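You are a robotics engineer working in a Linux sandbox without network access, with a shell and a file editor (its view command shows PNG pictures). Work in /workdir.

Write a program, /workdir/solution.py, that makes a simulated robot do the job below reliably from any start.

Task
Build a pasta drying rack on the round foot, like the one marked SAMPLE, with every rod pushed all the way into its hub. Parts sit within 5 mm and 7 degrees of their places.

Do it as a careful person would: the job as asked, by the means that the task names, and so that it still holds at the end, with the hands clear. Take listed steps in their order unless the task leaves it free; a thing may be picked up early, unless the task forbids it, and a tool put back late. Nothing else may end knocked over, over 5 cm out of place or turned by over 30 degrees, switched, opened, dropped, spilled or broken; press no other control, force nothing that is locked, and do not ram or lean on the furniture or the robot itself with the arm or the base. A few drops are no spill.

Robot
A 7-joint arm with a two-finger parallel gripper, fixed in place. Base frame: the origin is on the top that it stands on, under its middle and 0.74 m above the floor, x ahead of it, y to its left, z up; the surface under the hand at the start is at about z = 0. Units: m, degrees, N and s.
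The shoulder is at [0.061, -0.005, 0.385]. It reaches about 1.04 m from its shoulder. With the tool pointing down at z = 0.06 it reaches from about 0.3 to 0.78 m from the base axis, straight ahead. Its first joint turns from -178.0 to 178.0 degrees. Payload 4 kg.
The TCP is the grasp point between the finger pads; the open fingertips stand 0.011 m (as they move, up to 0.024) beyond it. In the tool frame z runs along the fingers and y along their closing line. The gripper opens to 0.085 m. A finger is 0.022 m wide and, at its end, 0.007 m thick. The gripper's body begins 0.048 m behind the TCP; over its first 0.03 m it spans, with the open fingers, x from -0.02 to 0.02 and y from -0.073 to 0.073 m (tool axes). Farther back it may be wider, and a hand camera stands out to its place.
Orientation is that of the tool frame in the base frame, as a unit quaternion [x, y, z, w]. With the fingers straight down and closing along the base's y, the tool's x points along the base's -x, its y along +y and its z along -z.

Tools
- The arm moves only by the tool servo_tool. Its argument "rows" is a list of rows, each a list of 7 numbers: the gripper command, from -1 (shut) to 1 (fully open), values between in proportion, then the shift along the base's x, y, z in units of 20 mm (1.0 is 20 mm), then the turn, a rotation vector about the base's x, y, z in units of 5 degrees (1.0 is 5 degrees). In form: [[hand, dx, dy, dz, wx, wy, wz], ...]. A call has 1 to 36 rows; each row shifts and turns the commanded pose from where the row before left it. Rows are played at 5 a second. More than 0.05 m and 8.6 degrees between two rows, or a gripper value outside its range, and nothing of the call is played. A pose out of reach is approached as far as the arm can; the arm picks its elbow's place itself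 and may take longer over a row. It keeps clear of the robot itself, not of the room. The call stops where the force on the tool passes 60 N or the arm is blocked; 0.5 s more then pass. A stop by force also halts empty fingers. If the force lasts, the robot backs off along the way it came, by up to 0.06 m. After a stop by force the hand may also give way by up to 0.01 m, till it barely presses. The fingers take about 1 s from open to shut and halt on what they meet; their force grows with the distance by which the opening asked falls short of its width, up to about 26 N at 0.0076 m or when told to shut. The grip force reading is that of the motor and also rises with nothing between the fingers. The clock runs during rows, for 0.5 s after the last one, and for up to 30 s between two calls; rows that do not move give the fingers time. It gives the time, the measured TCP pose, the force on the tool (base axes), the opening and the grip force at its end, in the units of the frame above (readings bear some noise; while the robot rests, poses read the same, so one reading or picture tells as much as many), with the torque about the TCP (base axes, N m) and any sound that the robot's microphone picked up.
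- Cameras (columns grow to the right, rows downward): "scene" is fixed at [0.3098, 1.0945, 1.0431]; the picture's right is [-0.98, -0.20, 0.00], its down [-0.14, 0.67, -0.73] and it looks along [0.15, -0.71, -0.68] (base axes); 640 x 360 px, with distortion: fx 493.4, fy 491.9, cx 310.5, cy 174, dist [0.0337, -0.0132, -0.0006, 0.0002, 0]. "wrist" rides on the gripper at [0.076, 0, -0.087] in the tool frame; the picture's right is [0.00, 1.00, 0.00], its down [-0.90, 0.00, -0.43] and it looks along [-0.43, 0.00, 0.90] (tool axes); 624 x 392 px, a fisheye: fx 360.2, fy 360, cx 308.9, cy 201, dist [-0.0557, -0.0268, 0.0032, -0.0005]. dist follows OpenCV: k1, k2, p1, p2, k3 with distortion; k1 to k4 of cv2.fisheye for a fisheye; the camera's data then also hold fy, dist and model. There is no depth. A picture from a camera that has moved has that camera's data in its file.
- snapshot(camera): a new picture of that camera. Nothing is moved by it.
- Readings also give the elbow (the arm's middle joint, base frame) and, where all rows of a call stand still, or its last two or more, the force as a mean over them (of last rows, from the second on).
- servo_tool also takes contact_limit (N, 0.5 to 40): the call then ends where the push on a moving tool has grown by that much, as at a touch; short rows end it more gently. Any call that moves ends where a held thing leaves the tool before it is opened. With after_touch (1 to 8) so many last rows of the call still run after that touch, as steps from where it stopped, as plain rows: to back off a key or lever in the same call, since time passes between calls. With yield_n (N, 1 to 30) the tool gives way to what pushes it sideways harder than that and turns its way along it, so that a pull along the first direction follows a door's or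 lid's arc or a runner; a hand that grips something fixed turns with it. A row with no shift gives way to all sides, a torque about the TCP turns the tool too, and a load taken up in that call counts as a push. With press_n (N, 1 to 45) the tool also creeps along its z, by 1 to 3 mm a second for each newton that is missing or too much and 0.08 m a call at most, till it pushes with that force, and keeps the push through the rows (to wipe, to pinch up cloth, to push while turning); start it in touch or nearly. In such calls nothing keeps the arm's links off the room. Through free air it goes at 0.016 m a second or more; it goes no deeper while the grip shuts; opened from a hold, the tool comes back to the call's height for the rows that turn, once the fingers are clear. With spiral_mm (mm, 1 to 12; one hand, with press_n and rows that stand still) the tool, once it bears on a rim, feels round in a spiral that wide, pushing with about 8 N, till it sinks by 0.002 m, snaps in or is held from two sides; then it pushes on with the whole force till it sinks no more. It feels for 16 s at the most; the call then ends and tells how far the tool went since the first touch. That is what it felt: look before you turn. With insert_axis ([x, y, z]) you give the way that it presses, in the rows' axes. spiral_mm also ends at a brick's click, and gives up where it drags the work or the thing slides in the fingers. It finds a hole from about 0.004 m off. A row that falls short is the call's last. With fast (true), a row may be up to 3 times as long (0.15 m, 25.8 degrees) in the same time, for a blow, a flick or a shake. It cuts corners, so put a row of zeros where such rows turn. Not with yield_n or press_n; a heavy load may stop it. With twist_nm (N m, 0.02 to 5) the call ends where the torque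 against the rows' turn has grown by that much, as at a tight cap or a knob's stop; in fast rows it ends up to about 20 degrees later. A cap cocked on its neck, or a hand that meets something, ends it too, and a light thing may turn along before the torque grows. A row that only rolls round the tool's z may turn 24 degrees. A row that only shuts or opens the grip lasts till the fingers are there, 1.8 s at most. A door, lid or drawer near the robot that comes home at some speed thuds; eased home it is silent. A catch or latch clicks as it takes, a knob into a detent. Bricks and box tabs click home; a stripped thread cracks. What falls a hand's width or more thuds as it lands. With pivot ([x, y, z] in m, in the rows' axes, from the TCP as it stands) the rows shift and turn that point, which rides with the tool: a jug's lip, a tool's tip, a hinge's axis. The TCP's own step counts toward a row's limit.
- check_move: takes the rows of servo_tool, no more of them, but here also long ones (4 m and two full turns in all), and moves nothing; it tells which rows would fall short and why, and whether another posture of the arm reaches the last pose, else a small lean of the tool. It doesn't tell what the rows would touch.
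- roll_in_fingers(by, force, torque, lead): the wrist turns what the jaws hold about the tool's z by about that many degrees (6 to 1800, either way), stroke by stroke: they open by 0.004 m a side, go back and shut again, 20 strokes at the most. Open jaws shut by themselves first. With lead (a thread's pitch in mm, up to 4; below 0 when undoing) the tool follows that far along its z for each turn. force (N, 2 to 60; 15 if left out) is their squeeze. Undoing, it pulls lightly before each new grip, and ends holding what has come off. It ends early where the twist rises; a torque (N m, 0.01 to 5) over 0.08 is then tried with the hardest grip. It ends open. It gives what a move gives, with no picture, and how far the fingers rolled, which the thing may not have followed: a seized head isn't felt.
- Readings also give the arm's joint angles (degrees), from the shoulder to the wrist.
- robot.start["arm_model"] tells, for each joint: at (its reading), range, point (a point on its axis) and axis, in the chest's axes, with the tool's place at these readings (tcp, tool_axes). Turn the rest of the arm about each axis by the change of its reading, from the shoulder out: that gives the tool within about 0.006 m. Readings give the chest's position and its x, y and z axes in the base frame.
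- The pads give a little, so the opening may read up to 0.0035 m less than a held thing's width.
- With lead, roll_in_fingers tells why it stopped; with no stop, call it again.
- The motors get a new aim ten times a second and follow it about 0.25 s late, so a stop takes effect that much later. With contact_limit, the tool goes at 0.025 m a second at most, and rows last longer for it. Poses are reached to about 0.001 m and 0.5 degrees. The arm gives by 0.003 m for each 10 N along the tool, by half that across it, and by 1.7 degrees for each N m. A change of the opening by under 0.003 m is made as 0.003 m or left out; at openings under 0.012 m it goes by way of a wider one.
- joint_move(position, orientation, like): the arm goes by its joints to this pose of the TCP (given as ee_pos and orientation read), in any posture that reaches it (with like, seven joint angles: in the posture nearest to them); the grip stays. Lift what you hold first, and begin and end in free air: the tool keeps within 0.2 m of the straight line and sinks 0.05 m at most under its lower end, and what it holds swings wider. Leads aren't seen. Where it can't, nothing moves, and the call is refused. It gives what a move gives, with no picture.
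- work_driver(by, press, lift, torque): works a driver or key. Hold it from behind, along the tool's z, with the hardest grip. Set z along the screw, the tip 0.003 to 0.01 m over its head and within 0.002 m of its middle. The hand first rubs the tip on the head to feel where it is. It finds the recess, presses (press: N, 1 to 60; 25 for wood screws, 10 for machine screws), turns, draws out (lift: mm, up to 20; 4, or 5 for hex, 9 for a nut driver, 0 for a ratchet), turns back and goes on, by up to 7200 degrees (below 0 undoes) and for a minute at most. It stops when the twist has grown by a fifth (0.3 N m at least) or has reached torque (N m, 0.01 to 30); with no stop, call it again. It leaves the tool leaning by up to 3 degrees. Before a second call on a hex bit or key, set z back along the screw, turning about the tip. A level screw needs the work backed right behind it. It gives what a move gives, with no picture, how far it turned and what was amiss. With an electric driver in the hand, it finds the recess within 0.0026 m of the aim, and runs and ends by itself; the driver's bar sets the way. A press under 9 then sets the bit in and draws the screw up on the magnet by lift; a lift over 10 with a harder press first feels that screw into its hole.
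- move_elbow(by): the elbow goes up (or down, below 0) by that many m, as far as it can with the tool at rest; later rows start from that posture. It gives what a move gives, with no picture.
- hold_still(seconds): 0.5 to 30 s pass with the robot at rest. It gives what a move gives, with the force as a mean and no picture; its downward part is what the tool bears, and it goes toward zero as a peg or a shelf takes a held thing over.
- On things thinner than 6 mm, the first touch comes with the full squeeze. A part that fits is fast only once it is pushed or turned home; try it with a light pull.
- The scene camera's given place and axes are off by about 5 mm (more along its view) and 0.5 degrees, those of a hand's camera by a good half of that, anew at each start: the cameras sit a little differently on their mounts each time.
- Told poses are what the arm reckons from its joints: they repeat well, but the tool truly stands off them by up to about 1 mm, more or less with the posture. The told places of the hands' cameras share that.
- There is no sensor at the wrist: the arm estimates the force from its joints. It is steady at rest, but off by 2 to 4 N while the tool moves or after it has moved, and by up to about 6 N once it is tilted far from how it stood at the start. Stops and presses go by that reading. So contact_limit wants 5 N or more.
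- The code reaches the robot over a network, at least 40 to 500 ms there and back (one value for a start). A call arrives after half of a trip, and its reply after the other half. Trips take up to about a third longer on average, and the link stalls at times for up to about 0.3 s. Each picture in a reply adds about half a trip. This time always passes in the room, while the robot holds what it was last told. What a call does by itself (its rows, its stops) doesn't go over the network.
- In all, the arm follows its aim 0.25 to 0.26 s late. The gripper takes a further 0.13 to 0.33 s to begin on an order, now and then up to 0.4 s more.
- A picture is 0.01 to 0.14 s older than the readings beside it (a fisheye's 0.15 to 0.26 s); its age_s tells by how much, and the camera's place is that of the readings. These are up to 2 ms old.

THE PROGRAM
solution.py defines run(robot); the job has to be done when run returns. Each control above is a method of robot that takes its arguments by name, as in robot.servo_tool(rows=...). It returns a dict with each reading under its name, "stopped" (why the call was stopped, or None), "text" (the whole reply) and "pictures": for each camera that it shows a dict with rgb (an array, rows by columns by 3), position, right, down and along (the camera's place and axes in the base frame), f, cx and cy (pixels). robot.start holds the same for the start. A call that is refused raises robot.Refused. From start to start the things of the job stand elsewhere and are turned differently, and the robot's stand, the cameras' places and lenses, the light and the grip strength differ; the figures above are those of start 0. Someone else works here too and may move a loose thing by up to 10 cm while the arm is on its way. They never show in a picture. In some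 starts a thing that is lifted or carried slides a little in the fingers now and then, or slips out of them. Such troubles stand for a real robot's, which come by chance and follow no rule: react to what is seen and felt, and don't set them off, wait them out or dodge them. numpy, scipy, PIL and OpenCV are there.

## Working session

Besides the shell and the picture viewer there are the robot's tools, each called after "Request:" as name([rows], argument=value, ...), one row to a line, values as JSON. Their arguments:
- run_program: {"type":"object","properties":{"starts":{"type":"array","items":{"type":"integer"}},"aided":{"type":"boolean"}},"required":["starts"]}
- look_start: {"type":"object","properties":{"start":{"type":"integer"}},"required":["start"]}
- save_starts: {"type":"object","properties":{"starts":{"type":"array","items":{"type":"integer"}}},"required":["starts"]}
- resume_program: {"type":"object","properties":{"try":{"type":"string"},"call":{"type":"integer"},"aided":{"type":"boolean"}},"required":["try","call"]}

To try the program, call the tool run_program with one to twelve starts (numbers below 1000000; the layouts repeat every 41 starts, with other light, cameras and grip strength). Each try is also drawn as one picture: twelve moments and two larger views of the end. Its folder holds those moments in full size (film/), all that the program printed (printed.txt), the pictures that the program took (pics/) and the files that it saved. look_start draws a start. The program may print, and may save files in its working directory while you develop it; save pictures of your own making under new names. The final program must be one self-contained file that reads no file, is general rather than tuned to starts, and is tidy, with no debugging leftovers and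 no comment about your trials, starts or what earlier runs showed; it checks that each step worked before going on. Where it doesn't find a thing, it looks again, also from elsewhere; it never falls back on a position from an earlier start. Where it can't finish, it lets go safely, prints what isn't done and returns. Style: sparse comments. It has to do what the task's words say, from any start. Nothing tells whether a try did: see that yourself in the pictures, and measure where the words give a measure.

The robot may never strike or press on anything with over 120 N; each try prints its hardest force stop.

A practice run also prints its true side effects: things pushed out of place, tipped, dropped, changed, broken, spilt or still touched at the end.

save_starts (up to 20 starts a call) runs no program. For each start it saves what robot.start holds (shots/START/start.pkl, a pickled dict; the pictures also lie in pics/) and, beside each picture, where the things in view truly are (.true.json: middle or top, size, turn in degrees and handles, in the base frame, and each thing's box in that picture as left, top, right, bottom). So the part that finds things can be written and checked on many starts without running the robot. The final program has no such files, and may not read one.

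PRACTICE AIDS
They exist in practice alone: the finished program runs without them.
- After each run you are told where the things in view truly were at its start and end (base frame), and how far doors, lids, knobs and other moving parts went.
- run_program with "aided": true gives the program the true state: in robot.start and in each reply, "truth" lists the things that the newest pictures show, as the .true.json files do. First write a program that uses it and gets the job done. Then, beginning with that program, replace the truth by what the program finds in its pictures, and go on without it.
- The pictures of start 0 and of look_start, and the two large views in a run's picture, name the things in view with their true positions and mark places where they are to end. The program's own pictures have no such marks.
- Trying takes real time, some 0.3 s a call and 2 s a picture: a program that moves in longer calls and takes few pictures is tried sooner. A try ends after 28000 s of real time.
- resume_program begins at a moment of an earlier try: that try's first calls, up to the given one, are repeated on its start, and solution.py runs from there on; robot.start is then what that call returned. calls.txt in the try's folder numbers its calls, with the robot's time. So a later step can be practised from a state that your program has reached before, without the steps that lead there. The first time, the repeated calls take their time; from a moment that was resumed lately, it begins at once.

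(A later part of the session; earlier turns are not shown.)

```bash
cd /workdir && cat src/p5_job.py
```

```text
# ---------------------------------------------------------------- the job

class Job:
    def __init__(self, robot):
        self.robot, self.arm = robot, Arm(robot)
        self.mount = np.zeros(6)
        self.maps, self.middle = [], azimuth(self.arm.p)
        self.fixed, self.loose, self.lost, self.stack, self.spokes = [], [], [], [], {}
        self.slots, self.pushed, self.unseen = [], [], set()
        self.held, self.span, self.slid = None, 0., False
        self.setbacks, self.bumps, self.rng = 0, 0, np.random.default_rng(0)
        eye, axes = lens_frame(robot.start['pictures']['wrist'])
        self.lens = (eye - self.arm.p) @ self.arm.R, axes @ self.arm.R

    # ------------------------------------------------------------ moving and looking

    def parts(self):
        return self.fixed + self.loose + self.stack + list(self.spokes.values())

    def wall(self):
        """Wide drums that stand for the wall close behind the robot and the sample."""
        faces = [(SHOULDER, self.middle + turn) for turn in (-25, 25)]
        faces += [(part.p, azimuth(part.p) + np.copysign(90, self.middle - azimuth(part.p))) for part in self.fixed[:1]]
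        return [[*(p - 2.17 * toward(facing))[:2], 2., 0., 2.] for p, facing in faces]

    def in_reach(self, spot):
        return 0.1 < flat(spot - SHOULDER) < 0.88 and all(flat(spot - [x, y, 0]) > r + 0.12 for x, y, r, _, _ in self.wall())

    def room(self, without=(), extra=()):
        extra = list(extra) + [self.home(key) for key in self.unseen]
        bars, drums = obstacles(part for part in self.parts() + extra if part not in without)
        return Room(bars, drums + self.wall())

    def clutter(self, without):
        """What is on the table, without the table itself."""
        room = Room(*obstacles(part for part in self.parts() if part is not without))
        room.drums = room.drums[1:]
        return room

    def hand(self):
        return hand_balls(self.arm.width, self.held.balls()) if self.held else hand_balls(self.arm.opening)

    def carried(self):
        return self.held.carried_to(self.arm.p, self.arm.R)

    def variety(self, count):
        """Small random costs that make a repeated attempt choose differently."""
        return 0.7 * self.setbacks * self.rng.random(count)

    def check_hold(self):
        if self.held and self.arm.width < self.span - 0.004:
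            self.lost.append(self.carried())
            self.held = None
            raise Trouble(f'the {self.lost[-1].kind} slipped out of the fingers')

    def go(self, pose):
        for _ in range(3):
            if self.arm.wound_up() and not self.held:
                aloft = cartesian(np.array([[azimuth(self.arm.p), 0.4, 0.55, 0, 0, 0]]))[0]
                self.arm.follow(self.room().route(self.arm.pose, aloft, self.hand()))
                if self.arm.p[2] > 0.5:
                    self.arm.unwind()
            arrived = self.arm.follow(self.room().route(self.arm.pose, pose, self.hand()))
            self.check_hold()
            if arrived:
                return
            if self.arm.reading['stopped'] or self.arm.loaded():
                self.bumps += 1
                raise Trouble('the arm ran into something')
        raise Trouble('the arm did not get where it should')

    def go_to_best(self, poses, cost, excuse):
        """Goes to the cheapest of the poses to which a way is found; returns its index."""
        for i in np.argsort(cost)[:4]:
            if np.isfinite(cost[i]):
                with contextlib.suppress(NoWay):
                    self.go(poses[i])
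                    return i
        raise NoWay(excuse)

    def line(self, pose, step=0.02, rest=0, **options):
        arrived = self.arm.line(pose, step, rest, **options)
        self.check_hold()
        return arrived

    def trace(self, poses):
        self.arm.play(np.array(poses), rest=2)
        self.check_hold()

    def look(self):
        # A picture is older than its readings, so the hand has to be at rest beforehand.
        time.sleep(0.5)
        reply = self.robot.snapshot(camera='wrist')
        picture, self.arm.width = reply['pictures']['wrist'], reply.get('grip_width', self.arm.width)
        self.check_hold()
        eye, axes = lens_frame(picture)
        R = Rot.from_matrix(axes.T @ self.lens[1]).as_matrix()
        return View(picture, eye - R @ self.lens[0], R, self.arm.width, self.mount)

    def look_at(self, point, distance, turns=(0, -45, 45)):
        """A view of the point from that far behind it, with the hand turned by about one of the turns."""
        self.arm.opening = 0.085
        angles = grid(azimuth(point) + np.array(turns), range(-30, 51, 10), range(-30, 31, 10))
        poses = backed(poses_at(point, angles), distance)
        cost = self.room().cost(poses, self.hand()) + 2 * lean_cost(poses) + np.abs(wrap(angles[:, 0] - angles[0, 0])) / 90
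        try:
            self.go_to_best(poses, cost + self.variety(len(cost)) / 2, 'found no place to look from')
        except NoWay:
            if distance > 0.45:
                raise
            return self.look_at(point, distance + 0.06, turns)
        return self.look()

    def look_twice(self, point, distance):
        return [self.look_at(point, distance, turns) for turns in ((50, 80, 25), (-50, -80, -25))]

    def overlook(self, direction, pitch):
        self.arm.opening = 0.085
        self.go(cartesian(np.array([[min(direction, 88), 0.35 + 0.005 * pitch, 0.47, 0, pitch, 0]]))[0])
        return self.look()

    def without_known(self, views):
        """The views with all known things left out, but for the foot, on which a part may lie."""
        bars, drums = obstacles(part for part in self.parts() if part.kind != 'foot')
        for view in views:
            view.hide(bars + [[x, y, low, x, y, high, r] for x, y, r, low, high in drums if r < 0.1])
        return views

    # ------------------------------------------------------------ finding the parts

    def of_kind(self, kind):
        return [part for part in self.loose if part.kind == kind]

    def taken(self, but=None):
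        spots = [(part.p, RADIUS[part.kind]) for part in self.loose + self.stack[:1] if part is not but and part.upright]
        for part in self.fixed:
            if part.kind == 'sample':
                spots.append((part.p, 0.1))
            else:
                spots += [(part.p + part.R @ [x, 0, z], 0.04) for x, z in grid([-0.06, 0, 0.06], [-0.04, 0.04])]
        return spots

    def survey(self):
        self.arm.opening = 0.085
        self.arm.line(moved(self.arm.pose, (0.46 - self.arm.p[2]) * UP), 0.04)
        start = azimuth(np.array(self.robot.start['ee_pos'])) + 7 * self.setbacks
        self.maps = [self.overlook(start + turn, 23) for turn in (0, 32, -32)]
        cradles = find_cradles(self.maps)
        self.middle = azimuth(sum(score ** 4 * unit(spot - SHOULDER) for score, spot, _ in cradles) + SHOULDER)
        for more in (((-85, 10), (-55, 20), (-25, 40), (25, 40), (55, 20)),
                     ((70, 30), (35, 15), (0, 35), (-35, 15), (-70, 30), (-75, 0), (-50, 45))):
            self.maps += [self.overlook(self.middle + turn, pitch) for turn, pitch in more]
            cradles, (score, spot) = find_cradles(self.maps), find_sample(self.maps)
            if score > 0.45 * 0.96 ** self.setbacks and min(found[0] for found in cradles) > 0.55 * 0.85 ** self.setbacks:
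                break
        else:
            raise Trouble('the sample and the two cradles of rods were not all found')
        self.fixed, self.loose = [Part('sample', spot)], []
        self.note_cradles(cradles)
        for kind in dict.fromkeys(sorted(ORDER, key=RADIUS.get, reverse=True)):
            found = find_standing(kind, self.maps, ORDER.count(kind), self.taken())
            self.loose += [Part(kind, spot) for score, spot in found if score > 0.3 and self.in_reach(spot)]

    def note_cradles(self, cradles):
        self.middle = np.mean([azimuth(spot) for _, spot, _ in cradles])
        self.fixed[1:] = [Part.lying('cradle', spot, angle) for _, spot, angle in cradles]
        self.loose = [part for part in self.loose if not part.cradled]
        self.loose += [Part('rod', cradle.p + slot * SLOT_GAP * cradle.R[:, 0], cradle.R, cradled=True)
                       for cradle in self.fixed[1:] for slot in np.arange(-2.5, 3)]

    def refresh(self, part, views, radius=0.13):
        """Updates a standing part from the views; tells whether it was found."""
        quality, found = fit_standing(part.kind, views, part.p)
        if quality < 0.7:
            for score, spot in find_standing(part.kind, views, 2, self.taken(part), (part.p, radius)):
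                if score > 0.2:
                    quality, found = max((quality, found), fit_standing(part.kind, views, spot), key=lambda f: f[0])
        if quality > 0.55:
            part.p, part.R = found.p, found.R
        return quality > 0.55

    @staticmethod
    def refresh_lying(part, view):
        quality, found = fit_lying(part, view)
        if quality > 0.53:
            part.p, part.R = found.p, found.R
        return quality > 0.53

    def inspect(self, part):
        """Looks at a standing part from near, then from farther off and from other sides."""
        for distance, turns in ((0.12, (0, -45, 45)), (0.24, (60, -60, 0)), (0.3, (-60, 0, 60))):
            if self.refresh(part, [self.look_at(part.point(HEIGHT[part.kind]), distance, turns)], distance + 0.02):
                return True
        return False

    def identify(self, kind, spot):
        """Looks for a part near the spot, however it lies, and adds it to the loose ones."""
        spot = at(spot, 0)
        for needed, distance in ((0.42, 0.24), (0.58, 0.16)):
            quality, part = fit_fallen(kind, self.without_known(self.look_twice(spot + 0.02 * UP, distance)), spot)
            if quality < needed:
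                return None
            spot = at(part.middle, 0)
        if part.upright:
            part = Part(kind, at(part.p, part.p[2] * (part.p[2] > 0.006)))
        self.loose.append(part)
        return part

    def seek(self, kind, near=None):
        """Finds one more part of the kind: near where it was last, else anywhere on the table."""
        def places():
            if near is not None and self.in_reach(near):
                yield near
            self.maps = [self.overlook(self.middle + turn + 4 * self.setbacks, pitch)
                         for turn, pitch in ((-60, 20), (-40, 40), (-25, 10), (0, 40), (10, 10), (30, 40), (50, 15))]
            standing = [] if kind == 'rod' else find_standing(kind, self.maps, 1, self.taken())
            spots = [spot for score, spot in standing if score > 0.4] + stray_wood(kind, self.without_known(self.maps))
            yield from [spot for spot in spots if self.in_reach(spot)][:5]
            yield from [part.p for part in self.stack[:1] + self.fixed[1:]]

        for spot in places():
            part = self.identify(kind, spot)
            if part:
                return part
        raise Trouble(f'a {kind} was not found')

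    def loss(self, part, excuse):
        """Notes that a part has to be looked for again."""
        self.loose.remove(part)
        self.lost.append(part)
        return Trouble(excuse)

    def confirm(self, part):
        if self.inspect(part):
            return part
        self.loose.remove(part)
        return self.seek(part.kind, part.p)

    def take_stock(self):
        """Surveys the table, measures the camera's mounting on the foot, then makes sure of each standing part."""
        self.survey()
        foot = self.confirm(self.of_kind('foot')[0]) if self.of_kind('foot') else self.seek('foot')
        views = [self.look_at(foot.point(0.03), distance, (turn, turn / 2)) for turn, distance in
                 ((90, 0.21), (90, 0.09), (0, 0.09), (-90, 0.09), (-90, 0.21), (0, 0.21))]
        quality, self.mount = fit_mount(views, foot)
        if quality < 0.6:
            self.mount = np.zeros(6)
            raise Trouble('the pictures of the foot do not agree')
        self.refresh(foot, views)
        for view in self.maps:
            view.remount(self.mount)
        self.note_cradles(find_cradles(self.maps))
        for part in sorted(self.loose, key=lambda part: azimuth(part.p)):
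            if part.upright and part is not foot:
                self.confirm(part)
        for kind in ORDER:
            while len(self.of_kind(kind)) < ORDER.count(kind):
                self.seek(kind)

    # ------------------------------------------------------------ picking up and setting down

    def pick_costs(self, part, angles, extra=()):
        poses, balls = grasps(part, angles), hand_balls(gape(grip_width(part)))
        room = self.room([part], extra)
        cost = np.maximum(room.cost(backed(poses, 0.035), balls), room.cost(backed(poses, HOVER + 0.02), balls))
        cost += self.room([part] + self.loose + self.fixed[1:], extra).cost(moved(poses, 0.03 * UP), balls) / 4
        if not (part.upright or part.cradled):
            cost += 300 * np.maximum(0.004 - self.clutter(part).hand_gaps(poses, balls), 0)
        return cost + 2 * posture(poses)[2] ** 8 + lean_cost(poses)

    def feel(self, view):
        """Measures how the part sits in the fingers; tells whether it could."""
        part, pads = self.held.carried_to(view.p, view.R), view.p + 0.014 * view.R[:, 2]
        starts = [(0, 0, 0), (0, 0, 0.005), (0.005, 0, 0), (-0.005, 0, 0), (0.01, 0, 0.002), (-0.01, 0, 0.002),
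                  (0, 0, 0.002, 0, 6), (0, 0, 0.002, 0, -6), (0, 0, 0.002, 0, 14), (0, 0, 0.002, 0, -14)]
        freely = [view], [0.006, 0.0005, 0.005], [0.3, 6, 0.5], view.R, pads, starts
        quality, found = measure(part, *freely)
        end = ROD_HALF * (part.kind == 'rod')
        over_the_table = part.p[2] < 0.15
        if end and over_the_table and (shift := length_shift(found, view)):
            quality, found = measure(Part('rod', found.point(shift), found.R), *freely)
        mm, degrees = {'post': (4, 2.6), 'rod': (3 + self.setbacks,) * 2}.get(part.kind, (2, 2.6))
        if np.linalg.norm(found.point(end) - part.point(end)) < mm / 1000 and found.axis @ part.axis > np.cos(np.radians(degrees)):
            found = measure(part, [view], [0.003, 0.0005, 0], [0.3, 0.3 if end else 1, 0.5], view.R, pads)[1]
        else:
            self.slid = True
        if end:
            found = Part('rod', found.point(end_shift(found, [view], found.axis)), found.R)
        if quality > 0.55:
            self.held = found.seen_from(view.p, view.R)
        return quality > 0.55

    def pick(self, part, costs):
        """Shuts the fingers on a part with the grasp that suits costs(angles)."""
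        arm, width = self.arm, grip_width(part)
        for _ in range(5):
            angles = grasp_angles(part)
            cost = self.pick_costs(part, angles) + costs(angles) + self.variety(len(angles))
            poses, arm.opening = grasps(part, angles), min(gape(width) + 0.02, 0.085)
< truncated lines 302-643 >
...lf.line(back, rest=4)

    # ------------------------------------------------------------ the rods

    def take_rod(self, home):
        """Picks up a rod in a way that suits its place; a fallen one goes by way of a cradle."""
        by_pitch = entry_costs(home, grid(PITCHES, ROLLS), self.room()).reshape(len(PITCHES), -1).min(1)

        def costs(_, angles):
            return by_pitch[np.searchsorted(PITCHES, angles[:, 1])]

        def rating(rod):
            angles = grasp_angles(rod)
            cost = min((self.pick_costs(rod, angles) + costs(rod, angles)).min(), 99)
            return cost / 4 + 12 * flat(rod.p - self.stack[0].p) - 30 * (not rod.cradled and self.setbacks < 4) + 3 * self.variety(1)[0]

        rod = min(self.of_kind('rod'), key=rating)
        for _ in range(2):
            if not rod.cradled:
                rod = self.retrieve(rod)
        self.fetch(rod, costs)

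    def retrieve(self, rod):
        """Takes a fallen rod where the fingers have room, and puts it away."""
        offsets, costs = np.array([0.02, 0.01, 0., 0.04, 0.055, 0.068]), []
        for rod.off_middle in offsets:
            costs.append(self.retake_cost(rod) + (rod.off_middle > 0.03))
        rod.off_middle = offsets[np.argmin(costs + self.variety(len(costs)))]
        self.pick(rod, lambda angles: np.abs(angles[:, 1] - 7.5) / 10)
        self.lift()
        return self.put_away()

    def rod_pose(self, key, angles, out, up=0., side=0., dip=0.):
        """The pose, turned about as the angles say, that holds the rod in line with its hole and that far out."""
        home, R = self.home(key), frames(np.r_[0, 0, 0, angles])
        R = spin(np.degrees(np.cross(R @ self.held.axis, home.axis - np.radians(dip) * UP))) @ R
        return placings(Part('rod', self.held.point(NOSE)), home.point(NOSE - out) + up * UP + side * home.R[:, 0], [angles_of(R)])[0]

    def add_rod(self, key):
        hub, home = self.stack[key[0]], self.home(key)
        if not self.of_kind('rod'):
            self.seek('rod')
        self.unseen.discard(key)
        self.take_rod(home)
        cost = entry_costs(home, grid([level_pitch(self.held)], ROLLS), self.room())
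        if np.isinf(cost.min()):
            raise Trouble('the rod sits badly in the fingers')
        pose_at = functools.partial(self.rod_pose, key, [bearing(home.axis), level_pitch(self.held), ROLLS[cost.argmin()]])
        self.sight(pose_at(*SIGHT))
        if self.slid:
            raise Trouble('the rod slid in the fingers')
        gap = self.push_home(hub, pose_at) if self.enter_hole(hub, pose_at) else np.inf
        if gap > 0.009 and self.draw_out(hub, pose_at):
            raise Trouble('a rod did not go into its hole')
        self.line(pose_at(np.clip(gap - 0.001, -0.0005, 0.012), dip=-1.5), 0.002, rest=1)
        self.let_go()
        view = self.look()
        self.refresh_top([view])
        if -0.0008 < gap < 0.0018 and fit_spoke(self.home(key), [view])[0] > 0.5:
            self.spokes[key] = self.home(key)
        elif not self.check_spoke(key, []):
            raise Trouble('a rod did not stay in its hole')

    def enter_hole(self, hub, pose_at):
        """Leans the rod's tip on the hole's lower rim and slides it up till the hub slips over it."""
        side = (0, 0, 0.001, -0.001)[self.setbacks % 4]
        self.line(pose_at(0.034, SIGHT[1] - 0.01))
        self.line(pose_at(0.028, -0.001, side), 0.015, rest=2)
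        for approach, top in (((24, 20, 17), 3.5), ((), 6)):
            way = [(out, -1) for out in approach] + [(15, up) for up in np.arange(-1, top + 0.1, 0.5)] + [(14, top / 2), (13, 0)]
            self.trace([pose_at(out / 1000, up / 1000, side) for out, up in way])
            if self.tip_gap(hub) < 0.0165:
                return True
        return False

    def rock(self, pose_at, start, end, up, swing, dip=1.):
        """Moves the rod along its hole, rocking it up and down so that it does not bind."""
        outs = np.r_[np.linspace(start, end, 13), np.full(4, end)]
        self.trace([pose_at(out, up + swing * np.sin(np.pi / 4 * k), dip=dip) for k, out in enumerate(outs)])

    def push_home(self, hub, pose_at):
        """Pushes the rod to the end of its hole; returns the gap that is left."""
        start, end = 0.013, -0.002
        for up, swing in ROCKING:
            self.rock(pose_at, start, end, up, swing)
            start, end, gap = 0.004, -0.003, self.tip_gap(hub)
            if gap < 0.0018:
                break
        return gap

    def draw_out(self, hub, pose_at):
        """Draws the rod out of its hole, and lifts it only if the hub has stayed behind; tells whether it has."""
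        for up, swing in ROCKING[1:]:
            self.line(pose_at(0.013), 0.002)
            self.rock(pose_at, 0.013, 0.026, up, swing, 0.)
            if self.tip_gap(hub, 0.6) > 0.02:
                self.line(pose_at(0.04), 0.005)
                return self.line(pose_at(0.04, SIGHT[1] - 0.01))
        return False

    def tip_gap(self, hub, needed=0.3):
        """How far the held rod's tip is from the end of its hole, going by where the hub is seen."""
        view = self.look()
        rod = self.held.carried_to(view.p, view.R)
        axes = Part.lying('rod', rod.p, bearing(rod.axis)).R
        gap = (hub.p - rod.point(ROD_HALF)) @ axes[:, 2] - HOLE_END
        starts = [(0, 0, z) for z in sorted(np.arange(0, 0.022, 0.003) - gap, key=abs)] + [(x, 0, 0.004) for x in (-0.003, 0.003)]
        quality, found = measure(hub, [view], [0.005, 0, 0.01], [0, 0, 0], axes, starts=starts)
        return gap + (found.p - hub.p) @ axes[:, 2] if quality > needed else np.inf

    def home(self, key):
        return spoke(self.stack[key[0]], key[1])

    def offset(self, key):
        """How far a rod in its hole has swung sideways at its outer end, and how far it stands out."""
        home = self.home(key)
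        side, _, along = (self.spokes[key].point(-ROD_HALF) - home.point(-ROD_HALF)) @ home.R
        return side, -along

    def is_home(self, key):
        return key in self.spokes and self.offset(key)[1] < 0.002 + 0.0005 * self.pushed.count(key)

    def find_spoke(self, key, views):
        """Measures the rod in a hole, with more looks if anything is amiss; tells whether it is there."""
        for distance in (0, 0.16, 0.21):
            if distance:
                views = self.look_twice(at(self.home(key).p, self.stack[-1].middle[2]), distance)
                self.refresh_top(views)
            quality, rod = fit_spoke(self.home(key), views)
            self.spokes[key] = rod if quality > 0.5 else self.home(key)
            if quality > 0.5 and (distance or self.is_home(key)):
                self.unseen.discard(key)
                return True
        del self.spokes[key]
        self.unseen.add(key)
        return False

    def check_spoke(self, key, views):
        if not self.find_spoke(key, views):
            self.lost.append(Part('rod', at(self.home(key).p, 0)))
        return key in self.spokes

    def straddle(self, key, side, travel=0.):
        """Puts the open fingers around the outer end of a rod, that far to the side of its line."""
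        rod, home = self.spokes[key], self.home(key)
        end = at(home.point(0.012 - self.offset(key)[1] - ROD_HALF), rod.point(0.012 - ROD_HALF)[2]) + side * home.R[:, 0]
        poses = backed(poses_at(end, grid(bearing(home.axis) + [0, 180], range(-60, 61, 10), ROLLS)), 0.014)
        room, balls, self.arm.opening = self.room([rod]), hand_balls(0.05), 0.05
        cost = np.max([room.cost(p, balls) for p in (moved(poses, travel * (home.axis + UP)), backed(poses, 0.02), backed(poses, 0.04))], 0)
        cost += (poses[:, 5] / 20) ** 2 + lean_cost(poses) / 4
        self.line(poses[self.go_to_best(backed(poses, 0.04), cost, 'the end of a rod is out of reach')], 0.012, rest=2)

    def unstraddle(self):
        self.held = None
        self.arm.grip(0.03)
        self.line(backed(self.arm.pose, 0.04), 0.012)

    def align(self, key, overshoot):
        """Brings a rod in line by all but shutting the fingers on its outer end."""
        self.straddle(key, -overshoot * np.sign(self.offset(key)[0]))
        self.arm.grip(0.014)
        self.unstraddle()

    def push_in(self, key):
        """Takes a rod that stands out of its hole by the outer end, lifts it level and pushes it home."""
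        arm, out = self.arm, self.offset(key)[1]
        self.straddle(key, 0., out + 0.005)
        if abs(arm.grip(0) - BODY_WIDTH['rod']) > 0.0025:
            raise Trouble('the fingers missed the end of a rod')
        self.held, self.span = hanging(self.home(key), out).seen_from(arm.p, arm.R), BODY_WIDTH['rod']
        pose_at = functools.partial(self.rod_pose, key, arm.pose[3:])
        self.line(pose_at(out), 0.002)
        self.rock(pose_at, out, -0.003, 0., 0., 0.)
        self.line(pose_at(-0.001, dip=-2.), 0.002, rest=1)
        self.unstraddle()
        self.pushed.append(key)
        if not (self.check_spoke(key, []) and self.is_home(key)):
            raise Trouble('a rod did not go all the way in')

    # ------------------------------------------------------------ checking and recovering

    def find_rack(self):
        """Measures where the top of the rack is; returns the views."""
        foot, top = self.stack[0], self.stack[-1]
        views = self.look_twice(top.point(HEIGHT[top.kind]), 0.18)
        if not self.refresh_top(views):
            places = find_standing('foot', views, 3, self.taken(foot), (foot.p, 0.13)) + [(0, top.p)]
            quality, found = max((fit_standing(top.kind, views, at(spot, top.p[2])) for _, spot in places), key=lambda f: f[0])
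            if quality < 0.45:
                raise Trouble('the rack was not found again')
            self.rack_moved(found.p, wrap(found.yaw - top.yaw, 90) * (top.kind != 'knob'))
        return views

    def right_stack(self, foot):
        """Takes a stack that has stuck at a lean by its top, and brings that back over the foot."""
        top, width = self.stack[-1], grip_width(self.stack[-1])
        poses, self.arm.opening = grasps(top, grasp_angles(top)), gape(width)
        cost = self.seat_costs(poses, self.room([top]), width) + lean_cost(poses)
        pose = poses[self.go_to_best(backed(poses, HOVER), cost, 'the top of the rack is out of reach')]
        self.line(moved(pose, 0.002 * UP), 0.008, rest=1)
        self.arm.grip(0)
        self.line(moved(pose, at(foot.p - top.p, -0.001)), 0.001, rest=1)
        self.arm.grip(gape(width))
        self.line(backed(self.arm.pose, HOVER), 0.012)
        self.rack_moved(at(foot.p, top.p[2]))

    def check_rack(self):
        """Looks whether the rack stands straight, with all its rods in."""
        views = self.find_rack()
        quality, foot = measure(self.stack[0], views, [0.008, 0.008, 0], [0, 0, 0], starts=NEARBY)
        if quality > 0.45 and flat(foot.p - self.stack[-1].p) > 0.004:
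            self.right_stack(foot)
            views = self.find_rack()
        doubtful = list(self.unseen)
        for key in list(self.spokes):
            self.check_spoke(key, views)
        for key in doubtful:
            self.find_spoke(key, views)

    def on_rack(self, part):
        """Looks whether a part that was lost at the rack has stayed where it was to go."""
        level, hole = (self.pending() or [(0, None)])[0]
        if part.kind == 'rod':
            if hole is not None and np.linalg.norm(part.p - self.home((level, hole)).p) < 0.025:
                return self.find_spoke((level, hole), [])
        elif level and part.kind == ORDER[level] and hole is None and flat(part.p - self.stack[-1].p) < 0.06:
            seat = seat_on(self.stack[-1], part.kind)
            view = self.look_at(seat.point(HEIGHT[part.kind]), 0.12)
            return self.find_seated(seat) or self.find_cocked(seat, [view] + self.look_twice(seat.middle, 0.17))
        return False

    def free_hand(self):
        arm = self.arm
        self.look()
        if self.held:
            try:
                self.put_away()
            except NoWay:
                self.lower_anyhow()
        else:
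            arm.grip(min(max(gape(self.span), arm.width), 0.085))
            if self.room().check(arm.pose[None], self.hand())[0][0] < 0.02:
                self.line(backed(arm.pose, 0.05), 0.012)

    def recover(self):
        self.free_hand()
        self.lost = [part for part in self.lost if not self.on_rack(part)]
        if self.stack:
            self.check_rack()
        while self.lost:
            part = self.lost.pop()
            self.seek(part.kind, part.middle)

    def attempt(self, step):
        for self.setbacks in range(8):
            try:
                if self.setbacks:
                    self.recover()
                return step()
            except (Trouble, ValueError, self.robot.Refused) as trouble:
                print(f'Setback: {trouble}.')
                if self.bumps > 2:
                    break
        raise Trouble('too many setbacks')

    def pending(self):
        """What is left to do, in order, as (level, hole); without a hole it is the level's own part."""
        steps = [(level, hole) for level, kind in enumerate(ORDER) for hole in (None, 0, 2, 1, 3)[:5 if kind == 'hub' else 1]]
        return [(level, hole) for level, hole in steps if (level >= len(self.stack) if hole is None else not self.is_home((level, hole)))]

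    def advance(self):
        for level, hole in self.pending()[:1]:
            if hole is None:
                self.add_part(ORDER[level])
            elif (level, hole) in self.spokes:
                self.push_in((level, hole))
            else:
                self.add_rod((level, hole))
                if hole == 3:
                    self.check_rack()

    def finish(self):
        self.check_rack()
        for overshoot in (0.0015, 0.003):
            askew = [key for key in self.spokes if abs(self.offset(key)[0]) > 0.004]
            if self.pending() or not askew:
                return
            for key in askew:
                with contextlib.suppress(NoWay):
                    self.align(key, overshoot)
            self.check_rack()

    def build(self):
        for step in (self.take_stock, self.place_foot, self.clear_site):
            self.attempt(step)
        for _ in range(40):
            if not self.pending():
                self.attempt(self.finish)
            if not self.pending():
                return
            self.attempt(self.advance)


def run(robot):
    job = Job(robot)
    try:
        job.build()
    except Trouble as trouble:
        print(f'Giving up: {trouble}.')
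        with contextlib.suppress(Trouble, ValueError, robot.Refused):
            job.free_hand()
    left = [ORDER[level] if hole is None else f'a rod of hub {level - 1}' for level, hole in job.pending()]
    print(f'Not in place: {", ".join(left)}.' if left else 'The rack is built.')
```

```bash
cd /workdir && sed -n 300,645p src/p5_job.py
```

```text
            cost = self.pick_costs(part, angles) + costs(angles) + self.variety(len(angles))
            poses, arm.opening = grasps(part, angles), min(gape(width) + 0.02, 0.085)
            aimed = poses[self.go_to_best(backed(poses, HOVER), cost, f'the {part.kind} is out of reach')]
            view = self.look()
            if not (self.refresh(part, [view]) or self.inspect(part) if part.upright else self.refresh_lying(part, view)):
                raise self.loss(part, f'a {part.kind} is not where it was')
            poses = grasps(part, grasp_angles(part))
            pose = poses[np.abs(wrap(poses[:, 3:] - aimed[3:])).sum(1).argmin()]
            if flat(pose - aimed) < 0.012 and abs(wrap(pose[3] - aimed[3])) < 12 and flat(arm.p - view.p) < 0.002:
                break
        else:
            raise self.loss(part, f'the {part.kind} does not stay in one place')
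        arm.opening = gape(width)
        self.line(backed(pose, 0.028), 0.015, rest=2)
        self.line(pose, 0.004, rest=1, contact_limit=8)
        if np.linalg.norm(arm.p - pose[:3]) > 0.003:
            excuse = f'the fingers met something at the {part.kind}'
            raise Trouble(excuse) if part.cradled and self.setbacks < 2 else self.loss(part, excuse)
        if abs(arm.grip(0) - width) > 0.0025:
            raise self.loss(part, f'the fingers missed the {part.kind}')
        self.loose.remove(part)
        self.held, self.span, self.slid = in_hand(part, arm.pose, arm.p, arm.R), width, False
        if part.cradled:
            self.slots.append(part)

    def lift(self):
        self.line(moved(self.arm.pose, 0.015 * UP), 0.006)
        way = unit(UP - 0.7 * self.arm.R[:, 2])
        self.line(moved(self.arm.pose, 0.06 * way), 0.02, rest=1)
        self.feel(self.look())

    def let_go(self):
        """Opens the fingers and draws them back; returns the part where it was left."""
        arm = self.arm
        part, self.held = self.carried(), None
        arm.grip(self.span + 0.014)
        self.line(backed(arm.pose, 0.03), 0.01)
        arm.opening = min(gape(self.span) + 0.02, 0.085)
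        self.line(backed(arm.pose, HOVER - 0.03), rest=2)
        return part

    def place_costs(self, part, angles, ways, extra=()):
        """For each grasp, the least cost of putting the part down at one of the poses ways(held)."""
        room, known, costs = self.room([part], extra), {}, []
        for pose in grasps(part, angles):
            held = in_hand(part, pose, pose[:3], frames(pose))
            pitch, tilt = resting_pitch(held)
            key = round(pitch), tilt
            if key not in known:
                known[key] = self.seat_costs(ways(held), room, grip_width(part)).min() + tilt / 8
            costs.append(known[key])
        return np.array(costs)

    def retake_cost(self, part):
        """How hard it will be to take a part from where it rests, with a grasp that can stand it up."""
        angles = grasp_angles(part)
        if part.kind != 'rod':
            angles = angles[frames(poses_at(part.p, angles))[..., 2] @ part.axis < -0.45]
        return self.pick_costs(part, angles).min(initial=AWKWARD)

    @staticmethod
    def seat_costs(poses, room, width):
        way = moved(poses, 0.03 * UP), moved(poses, 0.06 * UP), backed(poses, HOVER)
        return np.max([room.cost(p, hand_balls(gape(width))) for p in way], 0) + 2 * posture(poses)[2] ** 8

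    def free_spots(self, part, margin):
        """Places on the table, nearest first, where the part would have room."""
        spots = table_spots(0.015)
        reach, size = flat(spots - SHOULDER), ROD_HALF if part.kind in ('rod', 'post') else RADIUS[part.kind]
        spots = spots[(reach > 0.27) & (reach < 0.66) & (np.abs(azimuth(spots) - self.middle) < 65) & (azimuth(spots) < 80)]
        spots = spots[self.clutter(part).gaps(np.c_[spots + 0.02 * UP, np.full(len(spots), size)]) > margin]
        ring = spots[:, None] + (size + 0.02) * toward(np.arange(0, 360, 30.))
        on_table = (share_of(self.maps, 'table', ring) > 0.3) | (flat(ring - part.p) < size + 0.05)
        spots = spots[on_table.mean(1) > 0.8]
        return spots[np.argsort(flat(spots - part.p))]

    def parking(self, part):
        """A choice of open places on the table, in easy reach and away from the rack and the sample."""
        racks = np.array([other.p for other in self.fixed[:1] + self.stack + self.of_kind('foot') if other is not part])
        chosen = []
        for margin, apart in ((0.08, 0.32), (0.05, 0.29), (0.03, 0.26), (0.02, 0.22), (0.01, 0)):
            spots = self.free_spots(part, margin)
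            for spot in sorted(spots, key=lambda spot: abs(flat(spot - SHOULDER) - EASY_REACH)):
                if flat(spot - racks).min() > apart and all(flat(spot - other) > 0.08 for other in chosen):
                    chosen.append(spot)
            if len(chosen) > 12 * (margin > 0.02):
                return chosen[:20]
        raise NoWay(f'found no room for the {part.kind} on the table')

    def lower(self, ways):
        """Puts the held part down at the best of the poses ways(held); returns its index and the part."""
        poses = ways(self.held)
        cost = self.seat_costs(poses, self.room(), self.span) + np.abs(poses[:, 3] - self.arm.pose[3]) / 400
        for i in np.flatnonzero(np.isfinite(cost)):
            cost[i] += flat(poses[i] - self.arm.pose) + self.retake_cost(self.held.carried_to(poses[i, :3], frames(poses[i])))
        i = self.go_to_best(moved(poses, 0.06 * UP), cost + self.variety(len(cost)), f'found no way to set the {self.held.kind} down')
        self.feel(self.look())
        pose = ways(self.held)[i]
        self.line(moved(pose, 0.012 * UP), 0.015)
        self.line(moved(pose, -0.001 * UP), 0.002, rest=1, contact_limit=8)
        return i, self.let_go()

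    def set_down(self, spots):
        _, part = self.lower(functools.partial(table_poses, spots))
        spot = at(part.middle, 0)
        if not part.upright:
            self.loose.append(Part.resting(part.kind, spot, bearing(part.axis), 90))
            return self.loose[-1]
        part = Part.standing(part.kind, spot, part.yaw)
        self.loose.append(part)
        return part if self.refresh(part, [self.look()], 0.02) else self.confirm(part)

    def slot_poses(self, held):
        """Six poses for each empty slot of the cradles that lay the held rod into it."""
        return np.vstack([placings(held, slot.p + 0.001 * UP, grid(bearing(slot.axis) + [0, 180], [level_pitch(held)], [-10, 0, 10]))
                          for slot in self.slots])

    def put_away(self):
        """Lays a held rod back into a cradle, where it can be gripped well, and anything else on the table."""
        if self.held.kind == 'rod' and self.slots and abs((self.held.p - 0.016 * UP) @ self.held.axis) < 0.031:
            with contextlib.suppress(NoWay):
                self.loose.append(self.slots.pop(self.lower(self.slot_poses)[0] // 6))
                return self.loose[-1]
        return self.set_down(self.parking(self.carried()))

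    def lower_anyhow(self):
        """Lowers the held part just as it hangs till it touches, over an open place if the arm gets to one."""
        with contextlib.suppress(NoWay):
            poses = np.array([[*at(spot, 0.22), azimuth(spot), 0, 0] for spot in self.parking(self.carried())])
            self.go_to_best(poses, self.room().cost(poses, self.hand()), 'found no open place')
        self.line(np.r_[at(self.arm.pose, 0.03), self.arm.pose[3:]], 0.003, contact_limit=6)
        self.lost.append(self.let_go())

    def shift(self, part, spots):
        """Takes a part to one of the spots on the table, and stands it up there if it can."""
        self.pick(part, lambda angles: self.place_costs(part, angles, functools.partial(table_poses, spots)))
        self.lift()
        return self.set_down(spots)

    # ------------------------------------------------------------ making room

    @staticmethod
    def rack_plan(foot):
        """The parts of the finished rack: the stack from the post up, and the rods from the bottom up."""
        stack, rods = [foot], []
        for kind in ORDER[1:]:
            stack.append(seat_on(stack[-1], kind))
            if kind == 'hub':
                rods += [spoke(stack[-1], hole) for hole in range(4)]
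        return stack[1:], rods

    def site_cost(self, foot):
        """How hard the rack is to build on the foot: the worst of its holes."""
        stack, rods = self.rack_plan(foot)
        room = self.room(self.loose + self.stack)
        if room.gaps(np.vstack([Part('rod', rod.point(-0.04), rod.R).balls() for rod in rods])).min() < 0.01:
            return np.inf
        angles = grid([-15, 0, 15], [-30, -15, 0, 15, 30])
        stretch = 50 * max(abs(flat(foot.p - SHOULDER) - EASY_REACH) - 0.06, 0)
        return stretch + max((entry_costs(rod, angles, room) + (angles[:, 0] / 15) ** 2).min() for rod in rods)

    def better_site(self, foot):
        here = self.site_cost(foot)
        spots = self.free_spots(foot, 0.02)[:240] if here > 2.5 else []
        costs = [self.site_cost(Part('foot', spot, foot.R)) + 5 * flat(spot - foot.p) for spot in spots]
        return spots[np.argmin(costs)] if min(costs, default=np.inf) < here - 0.5 else None

    def place_foot(self):
        """Squares the foot's peg with the fingers, and moves the foot if the rack cannot be built where it stands."""
        foot = (self.of_kind('foot') or [self.seek('foot')])[0]
        for last in (False, False, True):
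            self.pick(foot, lambda angles: 0)
            quality, foot = measure(self.let_go(), [self.look()], [0.003, 0.003, 0], [0, 0, 0])
            foot = Part.standing('foot', at(foot.p, 0), foot.yaw)
            self.loose.append(foot)
            if quality < 0.55:
                raise Trouble('the foot is not where it was')
            spot = None if last else self.better_site(foot)
            if spot is None:
                break
            foot = self.shift(foot, [spot])
        self.stack = [self.loose.pop()]

    def clear_site(self):
        """Moves hubs and the knob away if the rack's rods will be in the way of taking them."""
        foot = self.stack[0]
        stack, rods = self.rack_plan(foot)
        hubs = sorted(self.of_kind('hub'), key=lambda hub: flat(hub.p - foot.p))
        for part, level in zip(hubs[1:] + self.of_kind('knob'), (1, 2, 3)):
            built = stack[:1 + level] + rods[:4 * level]

            def cost_at(spot):
                there = Part(part.kind, spot, part.R)
                angles = grasp_angles(there)
                self.loose[self.loose.index(part)] = there
                cost = self.pick_costs(there, angles, built) + self.seat_choice(there, angles, stack[1 + level], built)
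                self.loose[self.loose.index(there)] = part
                return cost.min()

            if flat(part.p - foot.p) < 0.18 or cost_at(part.p) > 4:
                spots = self.free_spots(part, 0.04)
                spots = spots[flat(spots - foot.p) > 0.27][:60:2]
                if len(spots):
                    self.shift(part, [min(spots, key=lambda spot: cost_at(spot) + 5 * flat(spot - part.p))])

    # ------------------------------------------------------------ stacking

    def seat_choice(self, part, angles, seat, extra=()):
        headings = seat.yaw + PEG_TURN.get(part.kind, 0) + np.arange(4) * 90
        slanted = np.abs(angles[:, 1]) > (23 if part.kind == 'knob' else 31)
        return self.place_costs(part, angles, functools.partial(set_poses, seat.p, headings), extra) + AWKWARD * slanted

    def refresh_top(self, views):
        """Measures the top of the stack again; tells whether it is about where it was."""
        top = self.stack[-1]
        quality, found = measure(top, views, [0.005, 0.005, 0], [0, 0, 0], starts=NEARBY)
        if quality < (0.58 if top.kind == 'hub' else 0.45):
            return False
        self.rack_moved(found.p)
        return True

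    def rack_moved(self, top_place, turn=0.):
        pivot, R = self.stack[-1].p, spin(UP * turn)
        for part in self.stack + list(self.spokes.values()):
            part.p, part.R = top_place + R @ (part.p - pivot), R @ part.R

    def sight(self, pose):
        """Measures the held part and the top of the stack in one picture."""
        self.go(pose)
        view = self.look()
        if not self.feel(view):
            raise Trouble(f'the {self.held.kind} is not seen properly in the fingers')
        if not self.refresh_top([view]):
            raise Trouble('the rack is not where it was')

    def fetch(self, part, costs):
        """Picks a part up and lifts it; one that is awkward to take is first moved to a better place."""
        angles = grasp_angles(part)
        if (self.pick_costs(part, angles) + costs(part, angles)).min() > AWKWARD:
            part = self.shift(part, self.parking(part))
        self.pick(part, lambda angles: costs(part, angles))
        self.lift()

    def add_part(self, kind):
        arm, below = self.arm, self.stack[-1]
        part = min(self.of_kind(kind) or [self.seek(kind)], key=lambda part: flat(part.p - below.p))
        for _ in range(3):
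            if not part.upright:
                part = self.shift(part, self.parking(part))
        if not part.upright:
            raise Trouble(f'the {kind} could not be stood up')
        self.fetch(part, lambda part, angles: self.seat_choice(part, angles, seat_on(below, kind)))
        seat = seat_on(below, kind)
        headings = seat.yaw + PEG_TURN.get(kind, 0) + np.arange(4) * 90
        poses = placings(self.held, seat.p, grid(headings, [level_pitch(self.held)], [0]))
        cost = self.seat_costs(poses, self.room(), self.span)
        if np.isinf(cost.min()):
            raise Trouble(f'the {kind} sits badly in the fingers')
        pose = poses[cost.argmin()]
        sights = np.array([moved(pose, 0.045 * UP - back * toward(pose[3])) for back in (0.05, 0.04, 0.025)])
        for offset in ((0, 0), (0, 0), (0.0025, 0), (-0.0025, 0), (0, 0.0025), (0, -0.0025)):
            self.sight(sights[np.argmin(posture(sights)[2].clip(0.85))])
            if self.find_socket(seat_on(below, kind).p + spin(UP * pose[3])[:, :2] @ offset, pose[3]):
                break
        else:
            raise Trouble(f'the {kind} did not go onto its peg')
        self.straighten()
        part = self.let_go()
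        if not self.find_seated(part):
            self.lost.append(part)
        if self.stack[-1] is below:
            raise Trouble(f'the {kind} does not sit on its peg')

    def find_socket(self, point, heading):
        """Tries the held part lightly on the peg at several turns and places, and pushes it home once it sinks."""
        arm, heights = self.arm, {}
        ring = 0.0013 * toward(np.arange(0, 360, 60))

        def trials():
            yield from ((turn, 0, 0) for turn in (range(-44, 47, 4) if self.held.kind == 'knob' else (0, 4, -4, 8, -8)))
            for change, shifts in ((3, [UP]), (-3, [UP]), (0, ring), (3, [UP]), (-3, [UP])):
                turn, x, y = min(heights, key=heights.get)
                yield from ((turn + change, x + dx, y + dy) for dx, dy, _ in shifts)

        for turn, x, y in trials():
            pose = placings(self.held, point + [x, y, 0], [[heading + turn, level_pitch(self.held), 0]])[0]
            self.line(np.r_[pose[:2], arm.pose[2], pose[3:]], 0.015)
            self.line(moved(pose, 0.018 * UP), 0.012, rest=1)
            self.line(moved(pose, -0.002 * UP), 0.0015, rest=1, contact_limit=13)
            height = heights[turn, x, y] = arm.p[2] - pose[2]
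            if 0.002 < height < 0.0105:
                self.line(moved(pose, -0.01 * UP), 0.0015, rest=1, contact_limit=32)
                self.feel(self.look())
            if height < 0.0105 and self.carried().p[2] < point[2] + 0.01:
                return True
            self.line(np.r_[arm.pose[:2], pose[2] + 0.019, arm.pose[3:]])
        return False

    def straighten(self):
        """With the newest part still held, takes the lean out of the stack."""
        lean = at(self.stack[0].p - self.carried().p, 0)
        lean *= np.clip(flat(lean) - 0.001, 0, 0.005) / (flat(lean) + 1e-9)
        self.line(placings(self.held, self.carried().p + lean + 0.0005 * UP, [self.arm.pose[3:]])[0], 0.002, rest=1)

    def find_seated(self, part):
        """Tells whether the part is on top of the stack; one that cannot be pressed home there counts as loose."""
        seat = seat_on(self.stack[-1], part.kind)
        for press in range(3):
            starts = [(0, 0, z) for z in (0, 0.007, PEG_H)] + [(x, y, PEG_H) for x, y in grid(*[[-0.004, 0.004]] * 2)]
            quality, found = measure(seat, [self.look()], [0.002, 0.002, 0.004], [0, 0, 0], starts=starts)
            height = found.p[2] - seat.p[2]
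            if quality < (0.55 if part.kind == 'post' else 0.62):
                return False
            if height > 0.009 or press == 2 or height < 0.0025 and (press or part.kind != 'knob'):
                break
            self.press_down(found)
        if height > 0.0045:
            self.loose.append(found)
        else:
            yaw = seat.yaw + wrap(part.yaw - seat.yaw, 90) / 2 * (part.kind != 'knob')
            self.stack.append(Part.standing(part.kind, seat.p, yaw))
        return True

    def find_cocked(self, seat, views):
        """Tells whether a part hangs askew on the top peg; if so, it counts as loose."""
        starts = [(0, 0, 0.012, *tilt) for tilt in grid(*[[0, -14, 14]] * 2)]
        quality, found = measure(seat, views, [0.003, 0.003, 0.01], [12, 12, 0], starts=starts)
        if quality > 0.6:
            self.loose.append(found)
        return quality > 0.6

    def press_down(self, part):
        """Presses on a part's top with the shut fingers, and comes back."""
        arm, back = self.arm, self.arm.pose
        top = part.point(HEIGHT[part.kind] + PEG_H * (part.kind in PEG_TURN))
        poses = backed(poses_at(top, grid([back[3]], PITCHES, [0])), tip_depth(0))
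        pose = poses[np.argmin(self.seat_costs(poses, self.room(), 0.) + 4 * lean_cost(poses))]
        arm.grip(0.006)
        self.line(moved(pose, 0.03 * UP))
        self.line(moved(pose, 0.008 * UP), 0.01)
        self.line(moved(pose, -0.025 * UP), 0.0015, rest=1, contact_limit=40)
        self.line(moved(pose, 0.03 * UP), 0.01)
        arm.opening = 0.07
        self.line(back, rest=4)

    # ------------------------------------------------------------ the rods
```

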